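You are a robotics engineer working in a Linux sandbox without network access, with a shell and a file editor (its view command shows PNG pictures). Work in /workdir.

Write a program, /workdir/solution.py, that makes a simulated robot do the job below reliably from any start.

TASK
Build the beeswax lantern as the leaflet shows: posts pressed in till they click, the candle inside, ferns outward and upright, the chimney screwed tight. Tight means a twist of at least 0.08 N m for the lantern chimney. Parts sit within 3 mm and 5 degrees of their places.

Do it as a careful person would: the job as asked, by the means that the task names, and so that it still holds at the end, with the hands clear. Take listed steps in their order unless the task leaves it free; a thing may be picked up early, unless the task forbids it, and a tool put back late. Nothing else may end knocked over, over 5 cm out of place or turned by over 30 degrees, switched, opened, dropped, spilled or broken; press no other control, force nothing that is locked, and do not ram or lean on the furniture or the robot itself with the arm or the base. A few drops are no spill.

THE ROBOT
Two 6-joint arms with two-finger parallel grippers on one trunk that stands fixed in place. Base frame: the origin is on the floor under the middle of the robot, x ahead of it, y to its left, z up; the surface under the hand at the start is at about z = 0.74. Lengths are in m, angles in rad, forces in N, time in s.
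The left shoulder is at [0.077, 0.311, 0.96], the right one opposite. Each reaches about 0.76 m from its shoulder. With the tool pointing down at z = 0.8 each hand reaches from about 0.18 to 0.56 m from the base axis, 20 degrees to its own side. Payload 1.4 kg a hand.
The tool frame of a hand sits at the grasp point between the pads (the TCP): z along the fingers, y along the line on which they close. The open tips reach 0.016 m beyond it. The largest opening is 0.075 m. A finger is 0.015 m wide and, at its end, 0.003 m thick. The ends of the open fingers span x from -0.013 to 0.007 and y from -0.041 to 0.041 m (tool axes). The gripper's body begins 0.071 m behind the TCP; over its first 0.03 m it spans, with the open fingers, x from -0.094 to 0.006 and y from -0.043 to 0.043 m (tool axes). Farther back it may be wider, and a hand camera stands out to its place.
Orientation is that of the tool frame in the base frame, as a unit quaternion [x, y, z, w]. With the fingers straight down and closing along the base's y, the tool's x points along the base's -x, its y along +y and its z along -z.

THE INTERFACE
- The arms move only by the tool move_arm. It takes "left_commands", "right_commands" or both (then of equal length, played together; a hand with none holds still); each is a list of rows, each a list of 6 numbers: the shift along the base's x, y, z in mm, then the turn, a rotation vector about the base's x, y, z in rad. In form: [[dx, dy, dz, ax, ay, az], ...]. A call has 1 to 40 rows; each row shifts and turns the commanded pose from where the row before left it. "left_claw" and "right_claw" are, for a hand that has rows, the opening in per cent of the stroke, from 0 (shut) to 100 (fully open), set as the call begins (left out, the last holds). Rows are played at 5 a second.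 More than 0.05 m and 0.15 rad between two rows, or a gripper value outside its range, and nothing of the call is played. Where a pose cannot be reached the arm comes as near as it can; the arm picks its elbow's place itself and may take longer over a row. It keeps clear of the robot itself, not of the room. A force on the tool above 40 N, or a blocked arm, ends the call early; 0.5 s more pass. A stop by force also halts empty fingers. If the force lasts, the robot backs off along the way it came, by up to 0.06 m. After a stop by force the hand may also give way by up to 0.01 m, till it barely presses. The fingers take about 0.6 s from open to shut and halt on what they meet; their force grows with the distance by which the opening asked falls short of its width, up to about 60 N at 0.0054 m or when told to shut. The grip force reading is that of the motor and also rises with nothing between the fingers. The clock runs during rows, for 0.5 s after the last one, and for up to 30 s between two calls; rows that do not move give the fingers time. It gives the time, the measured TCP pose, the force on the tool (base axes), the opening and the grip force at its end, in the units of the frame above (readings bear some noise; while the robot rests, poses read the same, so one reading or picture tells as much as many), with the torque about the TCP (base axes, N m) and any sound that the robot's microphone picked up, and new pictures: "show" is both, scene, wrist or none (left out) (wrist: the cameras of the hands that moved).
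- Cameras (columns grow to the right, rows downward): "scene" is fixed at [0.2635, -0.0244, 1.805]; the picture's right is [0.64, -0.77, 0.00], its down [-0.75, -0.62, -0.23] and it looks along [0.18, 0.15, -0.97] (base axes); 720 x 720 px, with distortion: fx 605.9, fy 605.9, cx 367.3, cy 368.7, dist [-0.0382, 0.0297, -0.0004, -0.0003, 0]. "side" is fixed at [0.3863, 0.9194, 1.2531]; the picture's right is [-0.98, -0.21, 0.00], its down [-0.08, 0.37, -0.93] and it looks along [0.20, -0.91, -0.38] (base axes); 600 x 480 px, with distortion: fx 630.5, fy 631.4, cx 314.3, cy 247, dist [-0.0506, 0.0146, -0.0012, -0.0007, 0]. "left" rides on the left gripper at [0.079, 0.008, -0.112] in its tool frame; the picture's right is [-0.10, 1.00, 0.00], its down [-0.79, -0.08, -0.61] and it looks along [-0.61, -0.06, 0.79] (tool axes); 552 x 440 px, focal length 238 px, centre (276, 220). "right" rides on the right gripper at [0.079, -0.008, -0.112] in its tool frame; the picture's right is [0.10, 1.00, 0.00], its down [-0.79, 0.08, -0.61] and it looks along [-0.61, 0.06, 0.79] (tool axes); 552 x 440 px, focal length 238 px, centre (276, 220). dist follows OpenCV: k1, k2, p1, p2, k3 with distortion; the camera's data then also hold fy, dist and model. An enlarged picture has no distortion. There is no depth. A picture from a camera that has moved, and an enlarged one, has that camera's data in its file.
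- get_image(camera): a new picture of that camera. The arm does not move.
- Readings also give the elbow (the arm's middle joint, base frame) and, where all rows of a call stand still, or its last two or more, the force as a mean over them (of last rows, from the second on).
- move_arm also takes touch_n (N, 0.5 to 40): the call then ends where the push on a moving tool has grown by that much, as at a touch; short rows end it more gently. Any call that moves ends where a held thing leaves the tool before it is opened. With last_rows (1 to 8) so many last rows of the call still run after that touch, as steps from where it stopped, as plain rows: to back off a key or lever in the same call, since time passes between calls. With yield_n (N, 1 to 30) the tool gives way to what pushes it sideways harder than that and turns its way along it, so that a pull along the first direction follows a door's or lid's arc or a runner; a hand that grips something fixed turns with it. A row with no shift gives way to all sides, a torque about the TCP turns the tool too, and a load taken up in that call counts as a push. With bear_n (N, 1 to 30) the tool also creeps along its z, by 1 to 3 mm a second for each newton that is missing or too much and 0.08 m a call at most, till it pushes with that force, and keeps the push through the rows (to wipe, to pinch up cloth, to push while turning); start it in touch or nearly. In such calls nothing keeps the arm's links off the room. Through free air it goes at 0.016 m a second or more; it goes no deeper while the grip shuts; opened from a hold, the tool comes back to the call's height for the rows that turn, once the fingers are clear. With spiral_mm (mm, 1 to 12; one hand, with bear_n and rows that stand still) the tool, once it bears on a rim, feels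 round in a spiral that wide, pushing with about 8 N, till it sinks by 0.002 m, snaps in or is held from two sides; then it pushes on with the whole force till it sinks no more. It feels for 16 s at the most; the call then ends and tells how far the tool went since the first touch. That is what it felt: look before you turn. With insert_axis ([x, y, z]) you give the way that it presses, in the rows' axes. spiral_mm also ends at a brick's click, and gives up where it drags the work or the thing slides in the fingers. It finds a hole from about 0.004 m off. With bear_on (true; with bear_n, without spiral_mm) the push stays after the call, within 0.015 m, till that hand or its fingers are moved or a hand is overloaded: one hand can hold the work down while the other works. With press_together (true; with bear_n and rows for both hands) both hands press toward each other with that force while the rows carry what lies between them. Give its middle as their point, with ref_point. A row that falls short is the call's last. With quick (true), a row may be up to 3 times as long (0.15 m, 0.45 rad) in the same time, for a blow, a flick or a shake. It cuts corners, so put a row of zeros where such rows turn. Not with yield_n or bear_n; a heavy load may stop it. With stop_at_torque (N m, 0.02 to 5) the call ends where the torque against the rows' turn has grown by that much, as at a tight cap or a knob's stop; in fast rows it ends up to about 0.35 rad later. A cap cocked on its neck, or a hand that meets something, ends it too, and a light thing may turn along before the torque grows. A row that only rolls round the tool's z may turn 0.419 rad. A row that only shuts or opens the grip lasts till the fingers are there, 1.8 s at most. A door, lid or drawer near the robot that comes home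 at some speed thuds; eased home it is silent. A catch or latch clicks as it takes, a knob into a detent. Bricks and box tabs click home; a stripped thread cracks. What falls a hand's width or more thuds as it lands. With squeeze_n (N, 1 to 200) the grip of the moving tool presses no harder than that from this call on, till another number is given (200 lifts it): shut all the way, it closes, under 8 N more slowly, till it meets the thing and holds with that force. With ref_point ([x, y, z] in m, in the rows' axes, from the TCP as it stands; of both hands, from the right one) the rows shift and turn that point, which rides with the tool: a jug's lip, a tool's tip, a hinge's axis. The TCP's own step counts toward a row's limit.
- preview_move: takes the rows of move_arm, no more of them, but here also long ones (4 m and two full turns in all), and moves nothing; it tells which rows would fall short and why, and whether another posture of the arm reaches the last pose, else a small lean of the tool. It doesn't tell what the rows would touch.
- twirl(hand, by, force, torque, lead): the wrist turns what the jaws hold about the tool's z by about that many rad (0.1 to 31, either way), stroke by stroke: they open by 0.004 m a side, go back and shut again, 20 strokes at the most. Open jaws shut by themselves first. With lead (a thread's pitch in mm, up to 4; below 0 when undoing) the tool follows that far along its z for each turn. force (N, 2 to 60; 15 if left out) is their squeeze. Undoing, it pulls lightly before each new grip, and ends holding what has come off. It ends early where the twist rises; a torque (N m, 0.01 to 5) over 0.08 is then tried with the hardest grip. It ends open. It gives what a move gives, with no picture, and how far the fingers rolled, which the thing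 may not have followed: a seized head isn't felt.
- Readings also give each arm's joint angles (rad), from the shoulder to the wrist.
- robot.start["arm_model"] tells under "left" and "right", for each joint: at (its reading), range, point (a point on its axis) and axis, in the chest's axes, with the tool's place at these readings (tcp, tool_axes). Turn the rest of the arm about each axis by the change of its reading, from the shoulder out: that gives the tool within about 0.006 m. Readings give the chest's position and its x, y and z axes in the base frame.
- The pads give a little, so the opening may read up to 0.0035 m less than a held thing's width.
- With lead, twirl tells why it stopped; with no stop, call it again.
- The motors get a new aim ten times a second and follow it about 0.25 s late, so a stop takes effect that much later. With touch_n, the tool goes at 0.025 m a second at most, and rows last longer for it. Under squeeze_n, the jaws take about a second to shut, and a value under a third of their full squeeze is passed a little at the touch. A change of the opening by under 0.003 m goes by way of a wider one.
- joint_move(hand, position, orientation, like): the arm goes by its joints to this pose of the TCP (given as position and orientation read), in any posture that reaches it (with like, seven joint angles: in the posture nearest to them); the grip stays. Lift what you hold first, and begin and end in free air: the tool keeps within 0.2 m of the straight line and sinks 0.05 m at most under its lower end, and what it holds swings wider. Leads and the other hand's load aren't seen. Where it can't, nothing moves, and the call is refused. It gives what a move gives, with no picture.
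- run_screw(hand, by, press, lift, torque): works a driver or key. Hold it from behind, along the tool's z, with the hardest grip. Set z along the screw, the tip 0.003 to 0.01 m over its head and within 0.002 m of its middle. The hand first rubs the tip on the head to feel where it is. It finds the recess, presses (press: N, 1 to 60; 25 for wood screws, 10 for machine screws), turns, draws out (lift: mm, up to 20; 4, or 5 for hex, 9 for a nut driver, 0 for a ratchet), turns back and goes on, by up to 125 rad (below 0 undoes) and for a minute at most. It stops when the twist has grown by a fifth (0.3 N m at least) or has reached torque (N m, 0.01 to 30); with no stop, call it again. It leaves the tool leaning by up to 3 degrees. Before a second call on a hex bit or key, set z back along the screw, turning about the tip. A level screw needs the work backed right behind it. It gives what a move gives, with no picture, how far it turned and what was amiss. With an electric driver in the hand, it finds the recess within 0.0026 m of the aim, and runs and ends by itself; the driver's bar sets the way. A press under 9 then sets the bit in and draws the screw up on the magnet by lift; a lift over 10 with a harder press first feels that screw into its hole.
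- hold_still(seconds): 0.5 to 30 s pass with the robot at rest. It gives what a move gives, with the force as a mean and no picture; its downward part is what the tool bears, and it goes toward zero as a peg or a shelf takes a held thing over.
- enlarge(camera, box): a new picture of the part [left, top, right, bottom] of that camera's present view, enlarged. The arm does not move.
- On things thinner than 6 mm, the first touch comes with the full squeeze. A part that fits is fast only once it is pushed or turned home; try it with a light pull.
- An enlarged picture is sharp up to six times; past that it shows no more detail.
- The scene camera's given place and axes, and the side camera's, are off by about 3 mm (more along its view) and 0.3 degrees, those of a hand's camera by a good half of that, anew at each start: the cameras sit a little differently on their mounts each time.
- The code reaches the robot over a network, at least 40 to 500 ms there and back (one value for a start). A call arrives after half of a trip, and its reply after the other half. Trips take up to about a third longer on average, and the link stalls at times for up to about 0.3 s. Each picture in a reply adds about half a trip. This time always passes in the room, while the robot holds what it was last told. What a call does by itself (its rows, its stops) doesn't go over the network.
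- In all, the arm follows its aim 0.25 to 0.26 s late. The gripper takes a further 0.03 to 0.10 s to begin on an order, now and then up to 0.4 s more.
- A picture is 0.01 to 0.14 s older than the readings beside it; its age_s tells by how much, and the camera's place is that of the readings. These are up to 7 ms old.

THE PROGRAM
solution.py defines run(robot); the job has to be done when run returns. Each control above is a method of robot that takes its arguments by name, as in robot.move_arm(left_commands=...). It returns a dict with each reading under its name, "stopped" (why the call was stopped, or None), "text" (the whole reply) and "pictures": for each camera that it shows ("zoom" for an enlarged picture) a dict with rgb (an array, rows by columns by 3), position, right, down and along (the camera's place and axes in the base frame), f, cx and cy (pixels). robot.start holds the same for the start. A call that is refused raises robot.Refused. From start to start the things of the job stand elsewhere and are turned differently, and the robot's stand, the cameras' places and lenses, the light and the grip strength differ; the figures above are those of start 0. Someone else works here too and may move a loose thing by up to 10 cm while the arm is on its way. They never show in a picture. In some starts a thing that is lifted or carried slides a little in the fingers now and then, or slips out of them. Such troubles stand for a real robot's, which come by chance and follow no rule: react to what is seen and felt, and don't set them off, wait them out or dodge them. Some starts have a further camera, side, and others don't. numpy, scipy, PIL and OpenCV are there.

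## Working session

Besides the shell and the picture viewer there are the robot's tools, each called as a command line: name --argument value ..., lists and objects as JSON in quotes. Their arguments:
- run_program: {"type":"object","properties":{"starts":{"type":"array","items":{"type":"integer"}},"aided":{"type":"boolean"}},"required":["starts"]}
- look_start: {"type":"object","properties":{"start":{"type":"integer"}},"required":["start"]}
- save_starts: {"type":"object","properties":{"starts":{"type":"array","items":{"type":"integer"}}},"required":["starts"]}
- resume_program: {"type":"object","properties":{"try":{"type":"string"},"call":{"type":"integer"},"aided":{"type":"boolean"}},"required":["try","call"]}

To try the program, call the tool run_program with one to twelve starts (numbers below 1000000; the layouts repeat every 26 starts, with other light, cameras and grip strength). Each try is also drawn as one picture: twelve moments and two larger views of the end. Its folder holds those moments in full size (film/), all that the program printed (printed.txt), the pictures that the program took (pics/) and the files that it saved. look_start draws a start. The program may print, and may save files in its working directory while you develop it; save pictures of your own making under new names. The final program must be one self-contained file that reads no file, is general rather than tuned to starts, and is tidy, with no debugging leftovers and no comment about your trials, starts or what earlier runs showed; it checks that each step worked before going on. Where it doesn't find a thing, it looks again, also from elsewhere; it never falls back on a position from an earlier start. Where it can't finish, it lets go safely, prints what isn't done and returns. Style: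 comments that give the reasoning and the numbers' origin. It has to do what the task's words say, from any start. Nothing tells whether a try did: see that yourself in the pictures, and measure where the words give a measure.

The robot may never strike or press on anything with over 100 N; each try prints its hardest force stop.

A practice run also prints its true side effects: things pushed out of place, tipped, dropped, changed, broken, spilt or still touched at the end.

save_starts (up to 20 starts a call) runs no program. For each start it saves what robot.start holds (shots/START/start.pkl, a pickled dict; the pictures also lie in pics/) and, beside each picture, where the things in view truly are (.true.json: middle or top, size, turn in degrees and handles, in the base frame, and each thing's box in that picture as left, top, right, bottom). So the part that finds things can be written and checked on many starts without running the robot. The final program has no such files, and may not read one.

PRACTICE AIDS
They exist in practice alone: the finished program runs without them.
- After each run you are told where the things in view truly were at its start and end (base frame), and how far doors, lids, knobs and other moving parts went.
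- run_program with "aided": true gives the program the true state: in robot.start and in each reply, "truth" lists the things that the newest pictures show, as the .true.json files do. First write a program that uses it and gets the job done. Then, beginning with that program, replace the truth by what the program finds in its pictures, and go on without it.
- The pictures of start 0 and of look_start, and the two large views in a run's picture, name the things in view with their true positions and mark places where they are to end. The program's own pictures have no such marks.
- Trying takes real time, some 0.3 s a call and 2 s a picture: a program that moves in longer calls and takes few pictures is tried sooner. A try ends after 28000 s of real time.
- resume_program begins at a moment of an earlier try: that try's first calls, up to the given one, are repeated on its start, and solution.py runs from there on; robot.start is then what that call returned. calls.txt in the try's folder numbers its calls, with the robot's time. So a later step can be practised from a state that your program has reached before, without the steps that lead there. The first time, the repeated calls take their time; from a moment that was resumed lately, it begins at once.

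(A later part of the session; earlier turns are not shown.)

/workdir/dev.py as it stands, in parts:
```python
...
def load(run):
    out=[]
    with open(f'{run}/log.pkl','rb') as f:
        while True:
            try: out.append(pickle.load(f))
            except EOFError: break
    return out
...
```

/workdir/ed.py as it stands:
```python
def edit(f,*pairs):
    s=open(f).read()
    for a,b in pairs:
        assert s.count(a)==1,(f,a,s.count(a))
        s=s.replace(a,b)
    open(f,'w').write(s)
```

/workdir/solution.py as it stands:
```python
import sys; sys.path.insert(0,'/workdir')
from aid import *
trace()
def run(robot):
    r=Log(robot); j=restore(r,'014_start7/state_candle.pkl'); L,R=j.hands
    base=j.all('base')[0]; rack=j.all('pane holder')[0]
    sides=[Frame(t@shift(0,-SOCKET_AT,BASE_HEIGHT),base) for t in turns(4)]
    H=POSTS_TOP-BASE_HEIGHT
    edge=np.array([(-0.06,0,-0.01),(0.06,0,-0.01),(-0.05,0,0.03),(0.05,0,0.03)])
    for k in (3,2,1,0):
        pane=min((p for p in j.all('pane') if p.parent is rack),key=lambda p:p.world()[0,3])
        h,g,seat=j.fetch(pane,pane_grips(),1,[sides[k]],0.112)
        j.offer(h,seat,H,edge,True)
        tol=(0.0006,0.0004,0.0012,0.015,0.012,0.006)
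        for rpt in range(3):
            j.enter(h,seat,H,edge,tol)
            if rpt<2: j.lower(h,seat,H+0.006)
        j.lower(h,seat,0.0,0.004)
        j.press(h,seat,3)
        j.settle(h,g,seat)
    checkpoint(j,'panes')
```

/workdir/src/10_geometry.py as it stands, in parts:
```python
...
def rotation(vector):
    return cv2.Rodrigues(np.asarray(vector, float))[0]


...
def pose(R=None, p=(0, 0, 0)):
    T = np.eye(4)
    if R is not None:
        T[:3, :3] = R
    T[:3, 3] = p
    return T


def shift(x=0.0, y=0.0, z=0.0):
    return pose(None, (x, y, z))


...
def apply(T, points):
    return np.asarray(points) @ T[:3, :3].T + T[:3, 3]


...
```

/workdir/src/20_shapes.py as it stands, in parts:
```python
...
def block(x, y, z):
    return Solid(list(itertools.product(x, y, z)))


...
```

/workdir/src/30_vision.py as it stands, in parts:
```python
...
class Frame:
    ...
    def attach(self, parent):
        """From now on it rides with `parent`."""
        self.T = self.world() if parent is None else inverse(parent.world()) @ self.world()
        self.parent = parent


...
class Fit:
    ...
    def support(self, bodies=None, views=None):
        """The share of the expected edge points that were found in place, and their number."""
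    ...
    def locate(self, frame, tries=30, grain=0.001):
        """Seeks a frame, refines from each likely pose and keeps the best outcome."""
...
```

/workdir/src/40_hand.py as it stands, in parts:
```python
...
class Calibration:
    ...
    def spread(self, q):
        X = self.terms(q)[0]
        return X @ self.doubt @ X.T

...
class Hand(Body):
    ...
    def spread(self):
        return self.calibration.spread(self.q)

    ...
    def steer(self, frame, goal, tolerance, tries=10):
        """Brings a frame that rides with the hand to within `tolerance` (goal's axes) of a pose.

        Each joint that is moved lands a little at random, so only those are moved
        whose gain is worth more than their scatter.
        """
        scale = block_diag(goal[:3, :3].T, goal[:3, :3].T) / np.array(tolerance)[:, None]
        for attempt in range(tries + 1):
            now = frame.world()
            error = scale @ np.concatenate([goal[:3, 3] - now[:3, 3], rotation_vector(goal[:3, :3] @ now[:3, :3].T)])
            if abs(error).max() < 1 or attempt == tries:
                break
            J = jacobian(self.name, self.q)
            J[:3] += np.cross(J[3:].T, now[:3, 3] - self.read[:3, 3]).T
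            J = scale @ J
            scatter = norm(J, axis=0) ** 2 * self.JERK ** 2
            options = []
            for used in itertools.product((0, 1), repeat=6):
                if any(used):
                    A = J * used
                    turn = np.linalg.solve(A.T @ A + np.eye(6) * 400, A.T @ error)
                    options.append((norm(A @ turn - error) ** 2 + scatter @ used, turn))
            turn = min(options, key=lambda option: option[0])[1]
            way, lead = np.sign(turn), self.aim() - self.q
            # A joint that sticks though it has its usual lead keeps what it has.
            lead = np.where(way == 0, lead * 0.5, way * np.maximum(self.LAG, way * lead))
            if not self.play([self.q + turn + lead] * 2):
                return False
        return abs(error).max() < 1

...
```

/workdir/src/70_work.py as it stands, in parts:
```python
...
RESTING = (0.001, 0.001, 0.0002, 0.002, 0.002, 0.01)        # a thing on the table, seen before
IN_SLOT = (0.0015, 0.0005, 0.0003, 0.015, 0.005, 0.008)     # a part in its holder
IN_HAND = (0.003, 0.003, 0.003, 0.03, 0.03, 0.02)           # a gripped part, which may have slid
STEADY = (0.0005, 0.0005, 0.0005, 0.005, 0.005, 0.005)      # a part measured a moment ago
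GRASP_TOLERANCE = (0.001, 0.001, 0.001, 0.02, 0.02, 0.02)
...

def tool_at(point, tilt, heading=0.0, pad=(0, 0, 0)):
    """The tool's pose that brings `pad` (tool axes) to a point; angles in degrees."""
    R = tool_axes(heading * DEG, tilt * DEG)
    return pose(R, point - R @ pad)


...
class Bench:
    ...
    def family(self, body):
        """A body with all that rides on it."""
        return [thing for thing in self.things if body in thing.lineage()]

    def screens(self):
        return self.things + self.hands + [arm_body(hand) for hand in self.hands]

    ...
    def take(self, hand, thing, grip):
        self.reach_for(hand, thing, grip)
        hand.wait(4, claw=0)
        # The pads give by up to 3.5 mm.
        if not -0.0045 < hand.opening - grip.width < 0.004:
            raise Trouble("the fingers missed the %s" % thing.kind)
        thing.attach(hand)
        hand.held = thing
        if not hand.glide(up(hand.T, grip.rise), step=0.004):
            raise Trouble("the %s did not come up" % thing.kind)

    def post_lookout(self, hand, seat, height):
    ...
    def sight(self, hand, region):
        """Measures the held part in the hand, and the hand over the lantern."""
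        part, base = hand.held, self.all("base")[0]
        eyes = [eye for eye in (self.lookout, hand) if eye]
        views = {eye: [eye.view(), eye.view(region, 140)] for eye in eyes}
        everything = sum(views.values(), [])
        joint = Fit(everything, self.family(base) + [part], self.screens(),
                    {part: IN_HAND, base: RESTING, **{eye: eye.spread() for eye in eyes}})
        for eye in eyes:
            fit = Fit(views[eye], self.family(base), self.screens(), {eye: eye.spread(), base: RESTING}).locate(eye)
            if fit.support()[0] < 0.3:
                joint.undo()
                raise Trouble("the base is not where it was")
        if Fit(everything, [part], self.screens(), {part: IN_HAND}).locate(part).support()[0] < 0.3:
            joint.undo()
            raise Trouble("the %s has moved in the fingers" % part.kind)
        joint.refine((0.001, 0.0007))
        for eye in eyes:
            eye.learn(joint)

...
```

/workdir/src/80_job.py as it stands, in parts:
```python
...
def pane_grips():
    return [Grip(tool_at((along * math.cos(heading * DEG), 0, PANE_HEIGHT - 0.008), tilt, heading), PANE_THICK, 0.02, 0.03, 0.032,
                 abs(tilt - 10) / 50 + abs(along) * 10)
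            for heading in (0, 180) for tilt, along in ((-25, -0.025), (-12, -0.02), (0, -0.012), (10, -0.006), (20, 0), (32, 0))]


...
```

View /workdir/v/a.jpg

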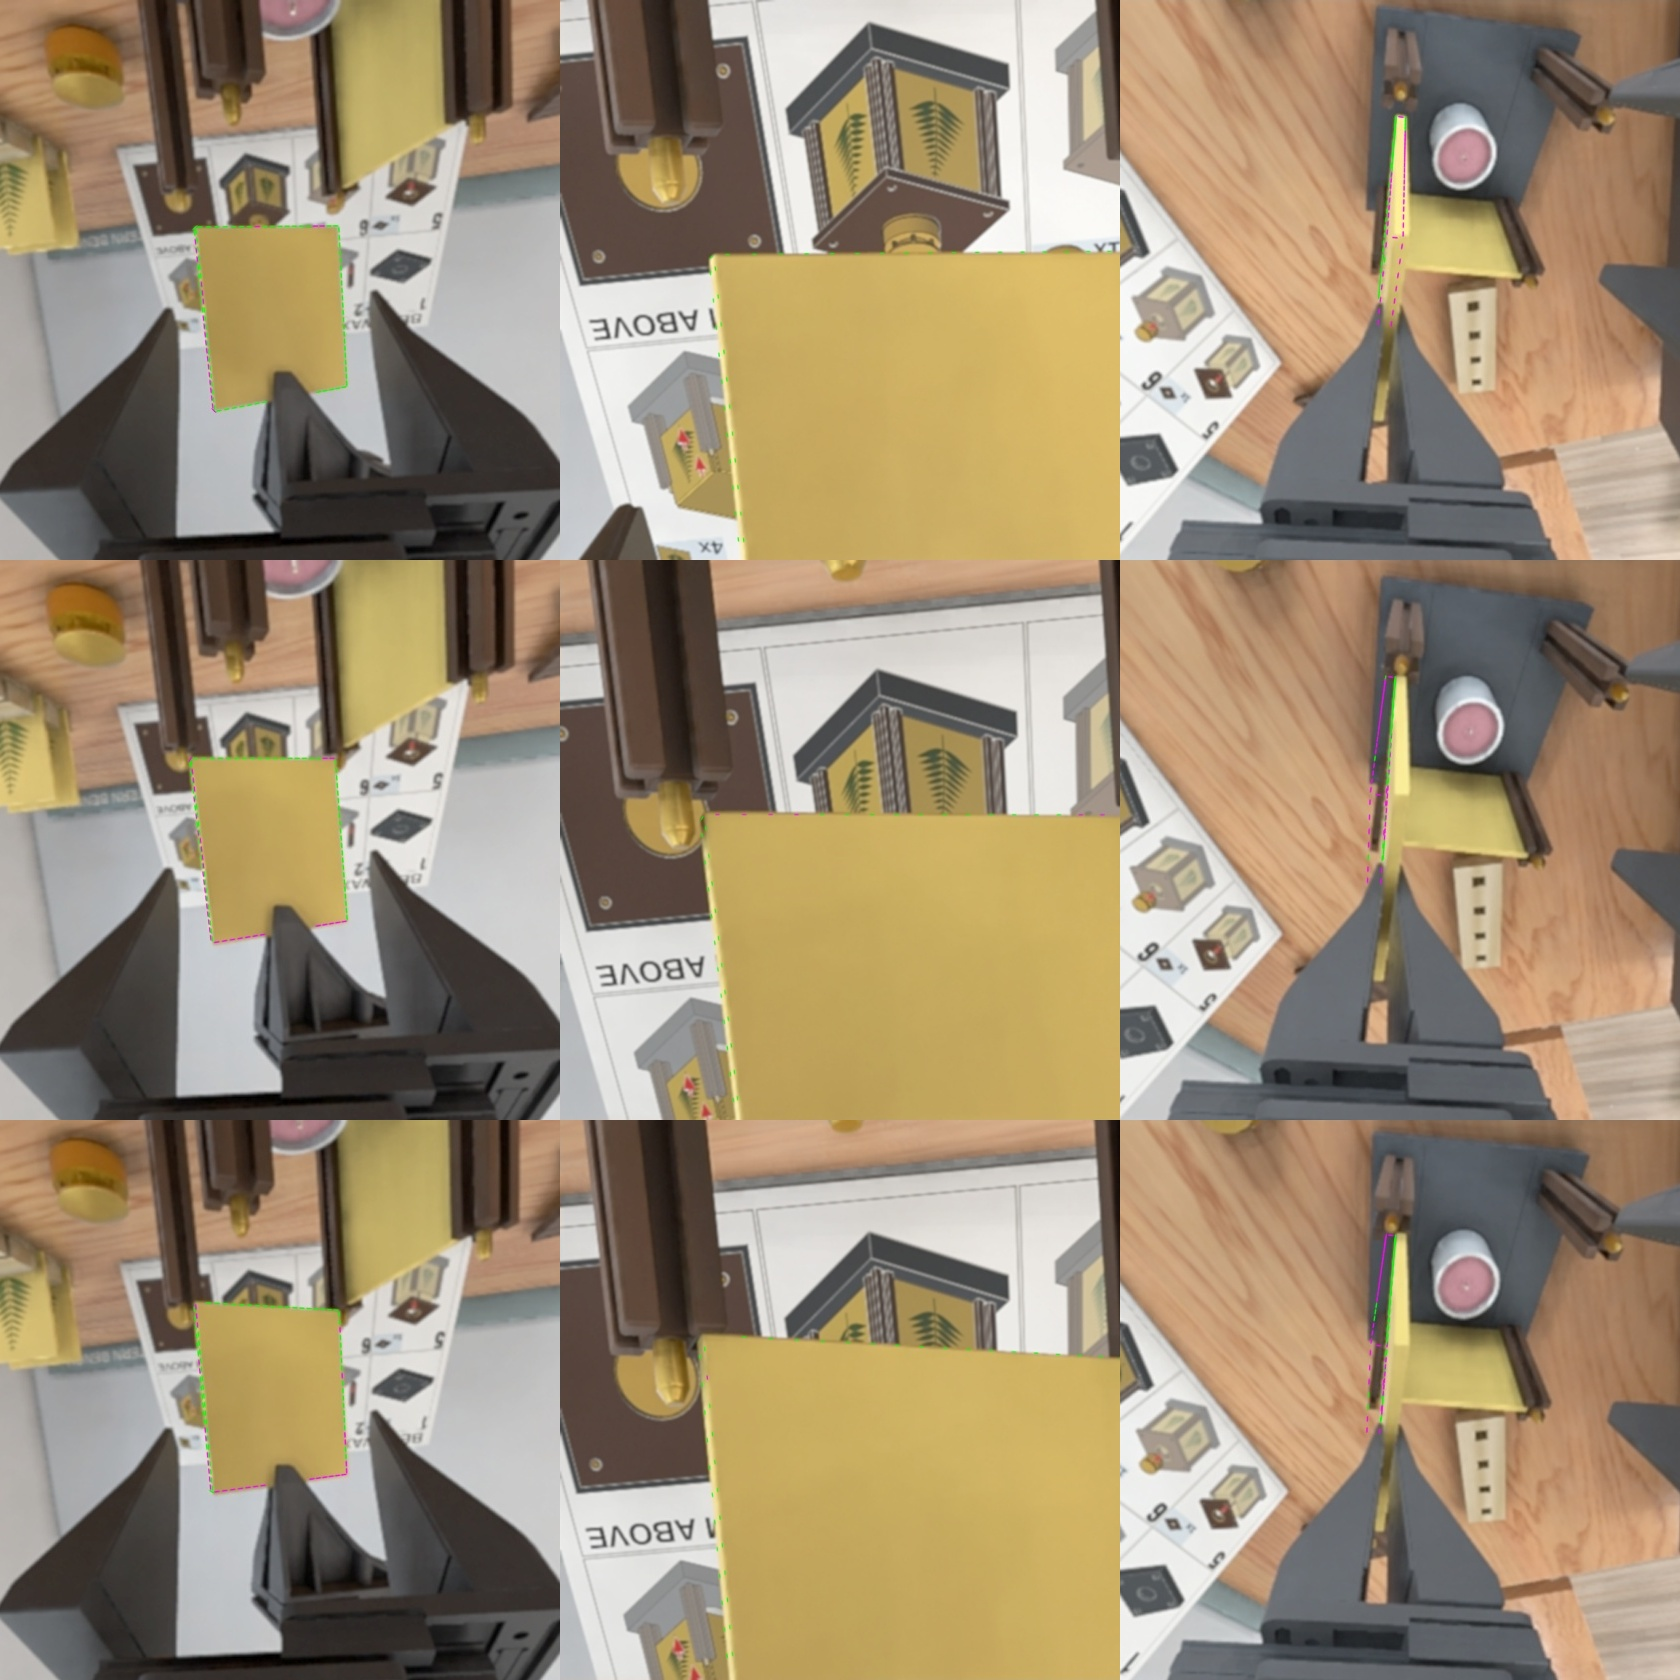

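```bash
cd /workdir && python - <<'EOF'
from ed import edit
edit('src/70_work.py',
("IN_HAND = (0.003, 0.003, 0.003, 0.03, 0.03, 0.02)           # a gripped part, which may have slid\n",
 "IN_HAND = (0.003, 0.001, 0.004, 0.003, 0.025, 0.003)        # a gripped part (tool axes), which may slide along the pads\n"),
("""        everything = sum(views.values(), [])
        joint = Fit(everything, self.family(base) + [part], self.screens(),
                    {part: IN_HAND, base: RESTING, **{eye: eye.spread() for eye in eyes}})
""","""        everything, spread = sum(views.values(), []), between_pads(part)
        joint = Fit(everything, self.family(base) + [part], self.screens(),
                    {part: spread, base: RESTING, **{eye: eye.spread() for eye in eyes}})
"""),
("""        if Fit(everything, [part], self.screens(), {part: IN_HAND}).locate(part).support()[0] < 0.3:
""","""        fit = Fit(views[hand], [part], self.screens(), {part: spread}).locate(part)
        if self.lookout:
            fit = Fit(everything, [part], self.screens(), {part: between_pads(part, 0.0002)}).locate(part)
        if fit.support()[0] < 0.3:
"""),
("""        thing.attach(hand)
        hand.held = thing
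""","""        thing.attach(hand)
        # The fingers bring it to their middle.
        thing.T = shift(y=-(thing.T @ grip.tool)[1, 3]) @ thing.T
        hand.held = thing
"""),
("def tool_at(",'''def between_pads(part, across=IN_HAND[1]):
    """Lays a held part's y along the tool's, as the pads do, and gives the spread of its pose."""
    y = part.T[:3, 1] * np.sign(part.T[1, 1])
    part.T = pose(rotation(np.cross(y, (0, 1, 0)))) @ part.T
    back = part.T[:3, :3].T
    carry = np.block([[back, back @ np.cross(np.eye(3), part.T[:3, 3]).T], [np.zeros((3, 3)), back]])
    return carry @ np.diag(np.square([IN_HAND[0], across, *IN_HAND[2:]])) @ carry.T


def tool_at('''))
edit('src/40_hand.py',("scatter @ used, turn))","0.5 * scatter @ used, turn))"))
edit('src/80_job.py',("PANE_HEIGHT - 0.008), tilt, heading), PANE_THICK, 0.02, 0.03, 0.032,","PANE_HEIGHT - 0.016), tilt, heading), PANE_THICK, 0.02, 0.038, 0.032,"))
edit('solution.py',("tol=(0.0006,0.0004,0.0012,0.015,0.012,0.006)","tol=(0.0006,0.0004,0.0012,0.025,0.014,0.006)"))
EOF
cat > t16.py <<'EOF'
from aid import *
# replays the sightings of run 019 offline
for k in (6,10,14,18,24,28,32):
    f=pickle.load(open('runs/019_start7/fit%03d.pkl'%k,'rb')); part=f.frames[0]; part.T=f.expected[0]
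    T0=part.T.copy(); part.T=shift(y=-apply(part.T,(0,0,0.1))[1])@part.T
    sp=between_pads(part)
    a=Fit(f.views[2:],[part],f.screens,{part:sp}).locate(part); sa=a.support()[0]
    b=Fit(f.views,[part],f.screens,{part:between_pads(part,0.0002)}).locate(part)
    print(k,round(sa,2),np.round([b.support(views=[v])[0] for v in f.views],2),(apply(part.T,(0,0,0.1))*1000).round(2),(part.T[1,:3]*1000).round(1))
EOF
python t16.py
```

```text
6 0.94 [0.64 0.75 0.94 0.91] [-0.18 -1.1  -1.47] [    3.1 -1000.      0.7]
10 0.93 [0.68 0.81 0.92 0.93] [-0.36 -1.08 -1.35] [    3.3 -1000.      0.5]
14 0.94 [0.73 0.85 0.94 0.92] [-0.33 -1.13 -1.38] [    4.5 -1000.      0.4]
18 0.94 [0.68 0.91 0.93 0.91] [-0.49 -1.09 -1.31] [    3.9 -1000.      0.7]
24 0.83 [0.76 0.93 0.8  0.86] [-4.35 -1.17  5.48] [  -4.7 1000.     1. ]
28 0.84 [0.72 0.87 0.83 0.84] [-4.27 -1.16  5.43] [  -4.3 1000.     0.9]
32 0.77 [0.7  0.63 0.76 0.81] [-2.69 -1.13 10.55] [  -1.8 1000.     0.1]
```

```bash
cd /workdir; ls; wc -l src/*.py; cat src/00_head.py src/10_geometry.py src/20_shapes.py src/25_parts.py
```

```text
__pycache__
aid.py
dev.py
dims.py
ed.py
exp.py
jl.py
k0.py
kin.py
lib.py
old
peek.sh
pics
runs
s2.py
shots
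solution.py
src
start0
sumry.py
sumry.txt
t1.py
t10.py
t11.py
t12.py
t13.py
t14.py
t15.py
t16.py
t2.py
t3.py
t4.py
t5.py
t6.py
t7.py
t8.py
t9.py
v
   12 src/00_head.py
  177 src/10_geometry.py
  127 src/20_shapes.py
  149 src/25_parts.py
  324 src/30_vision.py
  232 src/40_hand.py
  110 src/50_paths.py
  280 src/70_work.py
  122 src/80_job.py
 1533 total
"""Builds the beeswax lantern."""
import itertools
import math

import cv2
import numpy as np
from numpy.linalg import norm
from scipy.linalg import block_diag
from scipy.spatial import ConvexHull
from scipy.spatial.transform import Rotation


# ---------------------------------------------------------------------------
# Poses and the arms' kinematics
# ---------------------------------------------------------------------------
TABLE = 0.74
SIDE = {"left": 1.0, "right": -1.0}
OTHER = {"left": "right", "right": "left"}
DEG = np.pi / 180
UPRIGHT = np.array([0.0, 0.0, 1.0])
POINT_DOWN = np.diag([-1.0, 1.0, -1.0])     # the tool's axes with the fingers down

# Link lengths and joint ranges as robot.start["arm_model"] gives them.
UPPER_ARM = 0.264
FOREARM = np.hypot(0.245, 0.06)
FOREARM_BEND = np.arctan2(0.06, 0.245)
WRIST_DROP = 0.074
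WRIST_TO_TCP = np.array([0.044, 0.0, 0.1663])
JOINT_LOW = np.array([-2.583, -1.536, 0.035, -1.536, 0.035, -2.059])
JOINT_HIGH = np.array([3.019, 2.059, 3.054, 1.536, 3.107, 2.059])


def rot_x(a):
    c, s = math.cos(a), math.sin(a)
    return np.array([[1, 0, 0], [0, c, -s], [0, s, c]])


def rot_y(a):
    c, s = math.cos(a), math.sin(a)
    return np.array([[c, 0, s], [0, 1, 0], [-s, 0, c]])


def rot_z(a):
    c, s = math.cos(a), math.sin(a)
    return np.array([[c, -s, 0], [s, c, 0], [0, 0, 1]])


def rotation(vector):
    return cv2.Rodrigues(np.asarray(vector, float))[0]


def rotation_vector(R):
    return Rotation.from_matrix(R).as_rotvec()


def pose(R=None, p=(0, 0, 0)):
    T = np.eye(4)
    if R is not None:
        T[:3, :3] = R
    T[:3, 3] = p
    return T


def shift(x=0.0, y=0.0, z=0.0):
    return pose(None, (x, y, z))


def standing(x, y, yaw, z=TABLE):
    return pose(rot_z(yaw), (x, y, z))


def inverse(T):
    return pose(T[:3, :3].T, -T[:3, :3].T @ T[:3, 3])


def apply(T, points):
    return np.asarray(points) @ T[:3, :3].T + T[:3, 3]


def nudge(step):
    """The pose of a small step: three shifts, then a rotation vector."""
    return pose(rotation(step[3:]), step[:3])


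def step_of(T):
    return np.concatenate([T[:3, 3], rotation_vector(T[:3, :3])])


def gap(A, B):
    """Distance and angle between two poses."""
    return norm(A[:3, 3] - B[:3, 3]), norm(rotation_vector(A[:3, :3].T @ B[:3, :3]))


def between(A, B, part):
    turn = rotation_vector(B[:3, :3] @ A[:3, :3].T)
    return pose(rotation(turn * part) @ A[:3, :3], A[:3, 3] + (B[:3, 3] - A[:3, 3]) * part)


def yaw_of(T):
    return math.atan2(T[1, 0] - T[0, 1], T[0, 0] + T[1, 1])


def lean_of(T):
    return math.acos(min(1.0, max(-1.0, T[2, 2])))


def wrap(angle, period=2 * np.pi):
    return (angle + period / 2) % period - period / 2


def unit(v):
    return v / np.maximum(norm(v, axis=-1, keepdims=True), 1e-12)


def tool_axes(heading, tilt):
    """Fingers tilted from straight down toward `heading`; they close level."""
    return rot_z(heading) @ rot_y(-tilt) @ POINT_DOWN


def shoulder(hand):
    return np.array([0.06, 0.3 * SIDE[hand], 0.96])


def bearing(hand, point):
    d = np.asarray(point)[:2] - shoulder(hand)[:2]
    return math.atan2(d[1], d[0])


def chain(hand, q):
    """The tool's pose, and a point on and the direction of each joint's axis."""
    s = SIDE[hand]
    R1 = rot_z(-s * q[0])
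    p2 = shoulder(hand) + R1[:, 0] * 0.02
    R2 = R1 @ rot_y(q[1])
    p3 = p2 + R2[:, 2] * UPPER_ARM
    R3 = R2 @ rot_y(q[2] - np.pi / 2)
    p4 = p3 + R3 @ (0.245, 0, 0.06)
    R4 = R3 @ rot_y(q[3] - np.pi / 2)
    p5 = p4 - R4[:, 2] * WRIST_DROP
    R5 = R4 @ rot_x(s * (q[4] - np.pi / 2))
    R = R5 @ rot_z(s * q[5]) @ POINT_DOWN
    points = np.array([shoulder(hand), p2, p3, p4, p5, p5])
    axes = np.array([-s * UPRIGHT, R1[:, 1], R1[:, 1], R1[:, 1], s * R4[:, 0], s * R5[:, 2]])
    return pose(R, p5 + R @ WRIST_TO_TCP), points, axes


def forward(hand, q):
    return chain(hand, q)[0]


def jacobian(hand, q):
    """The TCP's shift and turn (base axes) for each joint's turn."""
    T, points, axes = chain(hand, q)
    return np.vstack([np.cross(axes, T[:3, 3] - points).T, axes.T])


def solve_joints(hand, T):
    """Joint angles (elbow up) for a tool pose, and the reach to spare in m."""
    s, R = SIDE[hand], T[:3, :3]
    w = T[:3, 3] - R @ WRIST_TO_TCP - shoulder(hand)
    swing = math.atan2(w[1], w[0])
    M = rot_z(-swing) @ R @ POINT_DOWN
    pitch = math.atan2(M[0, 2], M[2, 2])
    sway = -math.asin(min(1.0, max(-1.0, M[1, 2])))
    roll = math.atan2(M[1, 0], M[1, 1])
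    r = math.hypot(w[0], w[1]) - 0.02 + WRIST_DROP * math.sin(pitch)
    z = w[2] + WRIST_DROP * math.cos(pitch)
    d = math.hypot(r, z)
    bend = math.acos(min(1.0, max(-1.0, (d * d - UPPER_ARM ** 2 - FOREARM ** 2) / (2 * UPPER_ARM * FOREARM))))
    q2 = math.atan2(r, z) - math.atan2(FOREARM * math.sin(bend), UPPER_ARM + FOREARM * math.cos(bend))
    q3 = bend + FOREARM_BEND
    q = np.array([-s * swing, q2, q3, pitch - q2 - q3 + np.pi, s * sway + np.pi / 2, s * roll])
    return q, UPPER_ARM + FOREARM - d


def within_range(q):
    """The nearest joint angles inside the ranges, with the elbow not quite straight."""
    low = np.maximum(JOINT_LOW, (-np.inf, -np.inf, FOREARM_BEND + 0.1, -np.inf, -np.inf, -np.inf))
    return np.clip(q, low + 0.01, JOINT_HIGH - 0.01)


def ease_of(q, spare):
    """How far joint angles lie inside the arm's range, in rad; below 0 is out of reach.

    0.1 m of spare reach counts as 1 rad.
    """
    return min((q - JOINT_LOW).min(), (JOINT_HIGH - q).min(), spare * 10)


# ---------------------------------------------------------------------------
# Shapes: convex solids that hide things, and the edges that a picture shows
# ---------------------------------------------------------------------------
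class Solid:
    """A convex body, as its corners and the planes round it."""

    def __init__(self, corners, planes=None):
        self.corners = np.asarray(corners, float)
        if planes is None:
            planes = np.unique(ConvexHull(self.corners).equations.round(6), axis=0)
        self.planes = planes
        self.middle = self.corners.mean(0)
        self.radius = norm(self.corners - self.middle, axis=1).max()

    def moved(self, T):
        normals = self.planes[:, :3] @ T[:3, :3].T
        return Solid(apply(T, self.corners), np.c_[normals, self.planes[:, 3] - normals @ T[:3, 3]])

    def hides(self, eye, points, grow):
        """Whether the way from the eye to each point leads through the solid."""
        rays = points - eye
        length = norm(rays, axis=1)
        to_middle = self.middle - eye
        along = rays @ to_middle / length
        reach = self.radius + max(grow, 0) * 2
        near = (to_middle @ to_middle - along ** 2 < reach ** 2) & (along - reach < length)
        hidden = np.zeros(len(points), bool)
        if near.any():
            rate = rays[near] @ self.planes[:, :3].T
            rate[rate == 0] = 1e-12
            t = -(self.planes[:, :3] @ eye + self.planes[:, 3] - grow) / rate
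            enter = np.where(rate < 0, t, 0).max(1)
            leave = np.where(rate > 0, t, 1).min(1)
            hidden[near] = enter < np.minimum(leave, 1)
        return hidden


def block(x, y, z):
    return Solid(list(itertools.product(x, y, z)))


def ring_points(radius, z, count, centre=(0, 0)):
    a = np.arange(count) * 2 * np.pi / count
    return np.c_[centre[0] + radius * np.cos(a), centre[1] + radius * np.sin(a), np.full(count, z)]


def drum(r0, z0, r1, z1, count=16):
    return Solid(np.vstack([ring_points(r0, z0, count), ring_points(r1, z1, count)]))


class Shape:
    """Edges as points with their direction, round flanks, solids, and bounds to keep clear of."""

    def __init__(self):
        self.points = np.zeros((0, 3))
        self.tangents = np.zeros((0, 3))
        self.weights = np.zeros(0)
        self.flanks = []
        self.solids = []
        self.bounds = []

    def bound(self, x, y, z, T=np.eye(4)):
        ends = np.array([x, y, z], float)
        self.bounds.append((T @ shift(*ends.mean(1)), abs(ends[:, 1] - ends[:, 0]) / 2))
        return self

    def skin(self, spacing=0.012):
        """Points spread over the surfaces of the bounds."""
        points = []
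        for T, half in self.bounds:
            grid = np.array(list(itertools.product(*[np.linspace(-h, h, math.ceil(2 * h / spacing) + 1) for h in half])))
            points.append(apply(T, grid[(abs(grid) >= half - 1e-9).any(1)]))
        return np.vstack(points)

    def _add(self, points, tangents, weight):
        self.points = np.vstack([self.points, points])
        self.tangents = np.vstack([self.tangents, np.broadcast_to(tangents, points.shape)])
        self.weights = np.append(self.weights, np.broadcast_to(weight, len(points)))

    def line(self, a, b, spacing, weight=1.0):
        a, b = np.asarray(a, float), np.asarray(b, float)
        count = max(1, round(norm(b - a) / spacing))
        self._add(a + np.outer((np.arange(count) + 0.5) / count, b - a), unit(b - a), weight)

    def rectangle(self, x, y, z, spacing, weight=1.0):
        corners = [(x[0], y[0], z), (x[1], y[0], z), (x[1], y[1], z), (x[0], y[1], z)]
        for k in range(4):
            self.line(corners[k - 1], corners[k], spacing, weight)

    def circle(self, radius, z, count, centre=(0, 0), weight=1.0):
        spokes = ring_points(1, 0, count)
        self._add(ring_points(radius, z, count, centre), np.cross(UPRIGHT, spokes), weight)

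    def box(self, x, y, z, spacing, foot=1.0):
        """A block with its edges; `foot` weighs those that a shadow may blur."""
        self.solids.append(block(x, y, z))
        self.rectangle(x, y, z[1], spacing)
        if foot:
            self.rectangle(x, y, z[0], spacing, foot)
        for cx, cy in itertools.product(x, y):
            self.line((cx, cy, z[0]), (cx, cy, z[1]), spacing)

    def flank(self, radius, z0, z1, count):
        """An upright cylinder's two outlines, which depend on the viewpoint."""
        self.flanks.append((np.eye(4), radius, z0 + (np.arange(count) + 0.5) / count * (z1 - z0)))

    def include(self, other, T):
        self._add(apply(T, other.points), other.tangents @ T[:3, :3].T, other.weights)
        self.flanks += [(T @ F, radius, heights) for F, radius, heights in other.flanks]
        self.solids += [solid.moved(T) for solid in other.solids]
        self.bounds += [(T @ B, half) for B, half in other.bounds]
        return self

    def edges_from(self, eye):
        """Points, directions and weights of the edges, seen from `eye` (own axes)."""
        points, tangents, weights = [self.points], [self.tangents], [self.weights]
        for F, radius, heights in self.flanks:
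            e = apply(inverse(F), eye)
            spread = math.acos(min(1.0, radius / max(math.hypot(e[0], e[1]), 1e-9)))
            for a in math.atan2(e[1], e[0]) + np.array([-spread, spread]):
                line = np.c_[np.full((len(heights), 2), (radius * math.cos(a), radius * math.sin(a))), heights]
                points.append(apply(F, line))
                tangents.append(np.tile(F[:3, 2], (len(heights), 1)))
                weights.append(np.ones(len(heights)))
        return np.vstack(points), np.vstack(tangents), np.concatenate(weights)


# The parts' sizes in m, measured in enlarged pictures. Each part's origin is
# the middle of its underside, with z up.
CORNERS = [(1, 1), (-1, 1), (-1, -1), (1, -1)]
BASE_HALF, BASE_HEIGHT = 0.07, 0.026
SOCKET_AT = 0.052                   # sockets, pins and the roof's holes, from the middle
SOCKET_MOUTH, WELL_MOUTH, WELL_DEPTH = 0.0075, 0.0235, 0.006
POST_HALF, GROOVE_HALF, GROOVE_DEPTH = 0.0088, 0.0029, 0.005
TENON_HALF, TENON = 0.0058, 0.012
POST_TOP, PIN_TOP, PIN_RADIUS = 0.122, 0.132, 0.003
PANE_HALF, PANE_THICK, PANE_HEIGHT = 0.047, 0.0045, 0.108
ROOF_HALF, ROOF_THICK, RING_TOP = 0.066, 0.010, 0.013
RING_INNER, RING_OUTER = 0.0205, 0.027
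CANDLE_RADIUS, CANDLE_HEIGHT = 0.022, 0.05
CHIMNEY_RADIUS, CHIMNEY_HEIGHT = 0.026, 0.044


def span(middle, half):
    return middle - half, middle + half


def base_shape():
    shape = Shape()
    shape.box(span(0, BASE_HALF), span(0, BASE_HALF), (0, BASE_HEIGHT), 0.005, foot=0.5)
    for sx, sy in CORNERS:
        x, y = sx * SOCKET_AT, sy * SOCKET_AT
        shape.rectangle(span(x, SOCKET_MOUTH), span(y, SOCKET_MOUTH), BASE_HEIGHT, 0.004)
    shape.circle(WELL_MOUTH, BASE_HEIGHT, 28, weight=0.5)
    return shape.bound(span(0, BASE_HALF), span(0, BASE_HALF), (0, BASE_HEIGHT))


def post_shape():
    shape = Shape()
    for sx, sy in CORNERS:
        shape.box(sorted((sx * GROOVE_HALF, sx * POST_HALF)), sorted((sy * GROOVE_HALF, sy * POST_HALF)),
                  (TENON, POST_TOP), 0.008)
    core = span(0, POST_HALF - GROOVE_DEPTH)
    shape.solids.append(block(core, core, (TENON, POST_TOP)))
    shape.box(span(0, TENON_HALF), span(0, TENON_HALF), (0, TENON), 0.004)
    shape.flank(PIN_RADIUS, POST_TOP, PIN_TOP - 0.003, 3)
    shape.bound(span(0, PIN_RADIUS), span(0, PIN_RADIUS), (POST_TOP, PIN_TOP))
    return shape.bound(span(0, POST_HALF), span(0, POST_HALF), (0, POST_TOP))


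def pane_shape():
    shape = Shape()
    shape.box(span(0, PANE_HALF), span(0, PANE_THICK / 2), (0, PANE_HEIGHT), 0.005)
    return shape.bound(span(0, PANE_HALF), span(0, PANE_THICK / 2), (0, PANE_HEIGHT))


def roof_shape():
    shape = Shape()
    shape.box(span(0, ROOF_HALF), span(0, ROOF_HALF), (0, ROOF_THICK), 0.005, foot=0.7)
    shape.circle(RING_OUTER, RING_TOP, 32)
    shape.circle(RING_INNER, ROOF_THICK + 0.001, 24, weight=0.5)
    for sx, sy in CORNERS:
        shape.circle(0.0033, ROOF_THICK, 8, (sx * SOCKET_AT, sy * SOCKET_AT))
    return shape.bound(span(0, ROOF_HALF), span(0, ROOF_HALF), (0, RING_TOP))


def candle_shape():
    shape = Shape()
    shape.solids.append(drum(CANDLE_RADIUS, 0, CANDLE_RADIUS, CANDLE_HEIGHT, 24))
    shape.circle(CANDLE_RADIUS, 0, 32)
    shape.circle(CANDLE_RADIUS, CANDLE_HEIGHT, 32)
    shape.circle(0.0195, CANDLE_HEIGHT, 32, weight=0.5)
    shape.flank(CANDLE_RADIUS, 0, CANDLE_HEIGHT, 12)
    return shape.bound(span(0, CANDLE_RADIUS), span(0, CANDLE_RADIUS), (0, CANDLE_HEIGHT))


def chimney_shape():
    shape = Shape()
    shape.solids += [drum(CHIMNEY_RADIUS, 0.007, CHIMNEY_RADIUS, 0.023, 24), drum(0.025, 0.035, 0.001, CHIMNEY_HEIGHT, 24)]
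    shape.circle(CHIMNEY_RADIUS, 0.007, 32)
    shape.circle(CHIMNEY_RADIUS, 0.023, 32)
    shape.circle(0.025, 0.035, 32)
    shape.flank(CHIMNEY_RADIUS, 0.007, 0.023, 8)
    return shape.bound(span(0, CHIMNEY_RADIUS), span(0, CHIMNEY_RADIUS), (0, CHIMNEY_HEIGHT))


def post_holder_shape():
    shape = Shape()
    shape.box(span(0, 0.095), span(0, 0.026), (0, 0.02), 0.006, foot=0.5)
    return shape.bound(span(0, 0.095), span(0, 0.026), (0, 0.02))


def pane_holder_shape():
    shape = Shape()
    shape.box(span(0, 0.04), span(0, 0.08), (0, 0.026), 0.006, foot=0.5)
    return shape.bound(span(0, 0.04), span(0, 0.08), (0, 0.026))


SHAPES = {"base": base_shape(), "post": post_shape(), "pane": pane_shape(), "roof": roof_shape(),
          "candle": candle_shape(), "chimney": chimney_shape(),
          "post holder": post_holder_shape(), "pane holder": pane_holder_shape()}


# A finger is a plate that widens toward the tool's -x and thickens outward
# from its tip to the gripper's body: z, its two edges in x, and its thickness,
# as an enlarged picture of the hand shows them.
FINGER_LEVELS = np.array([(-0.072, -0.092, 0.008, 0.025), (-0.062, -0.092, 0.008, 0.025),
                          (-0.040, -0.052, 0.007, 0.016), (-0.012, -0.030, 0.005, 0.007),
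                          (0.016, -0.009, 0.003, 0.003)])
FINGER_TIP = 0.016
FULL_OPENING = 0.075


def finger_solids(side):
    slices = [[(x, side * y, z) for x in (x0, x1) for y in (0, thick)] for z, x0, x1, thick in FINGER_LEVELS]
    return [Solid(a + b) for a, b in zip(slices, slices[1:])]


def finger_skin():
    points = []
    for z in np.linspace(-0.066, FINGER_TIP, 11):
        x0, x1, thick = (np.interp(z, FINGER_LEVELS[:, 0], column) for column in FINGER_LEVELS.T[1:])
        points += [(x, y, z) for x in np.linspace(x0, x1, math.ceil((x1 - x0) / 0.012) + 1) for y in (0, thick)]
    return np.array(points)


def palm_shape():
    """The gripper's body, the wrist behind it and the camera on its rod."""
    shape = Shape()
    for x, y, z in [((-0.094, 0.008), (-0.044, 0.044), (-0.098, -0.071)),
                    ((-0.092, -0.014), (-0.031, 0.031), (-0.2, -0.098)),
                    ((-0.014, 0.07), (-0.01, 0.01), (-0.14, -0.12)),
                    ((0.07, 0.102), (-0.02, 0.02), (-0.135, -0.103))]:
        shape.bound(x, y, z)
    shape.solids = [block(*(B[:3, 3, None] + np.outer(half, (-1, 1)))) for B, half in shape.bounds[:2]]
    return shape


FINGERS = {side: finger_solids(side) for side in (1, -1)}
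FINGER_SKIN = finger_skin()
PALM = palm_shape()
PALM_SKIN = PALM.skin(0.016)


def gripper_shape(opening):
    shape = Shape().include(PALM, np.eye(4))
    shape.solids += [s.moved(shift(y=side * opening / 2)) for side in FINGERS for s in FINGERS[side]]
    shape.bound((-0.094, 0.008), span(0, opening / 2 + 0.025), (-0.071, -0.03))
    return shape.bound((-0.045, 0.008), span(0, opening / 2 + 0.012), (-0.03, FINGER_TIP))


def gripper_skin(opening):
    finger = FINGER_SKIN + (0, opening / 2, 0)
    return np.vstack([PALM_SKIN, finger, finger * (1, -1, 1)])
```

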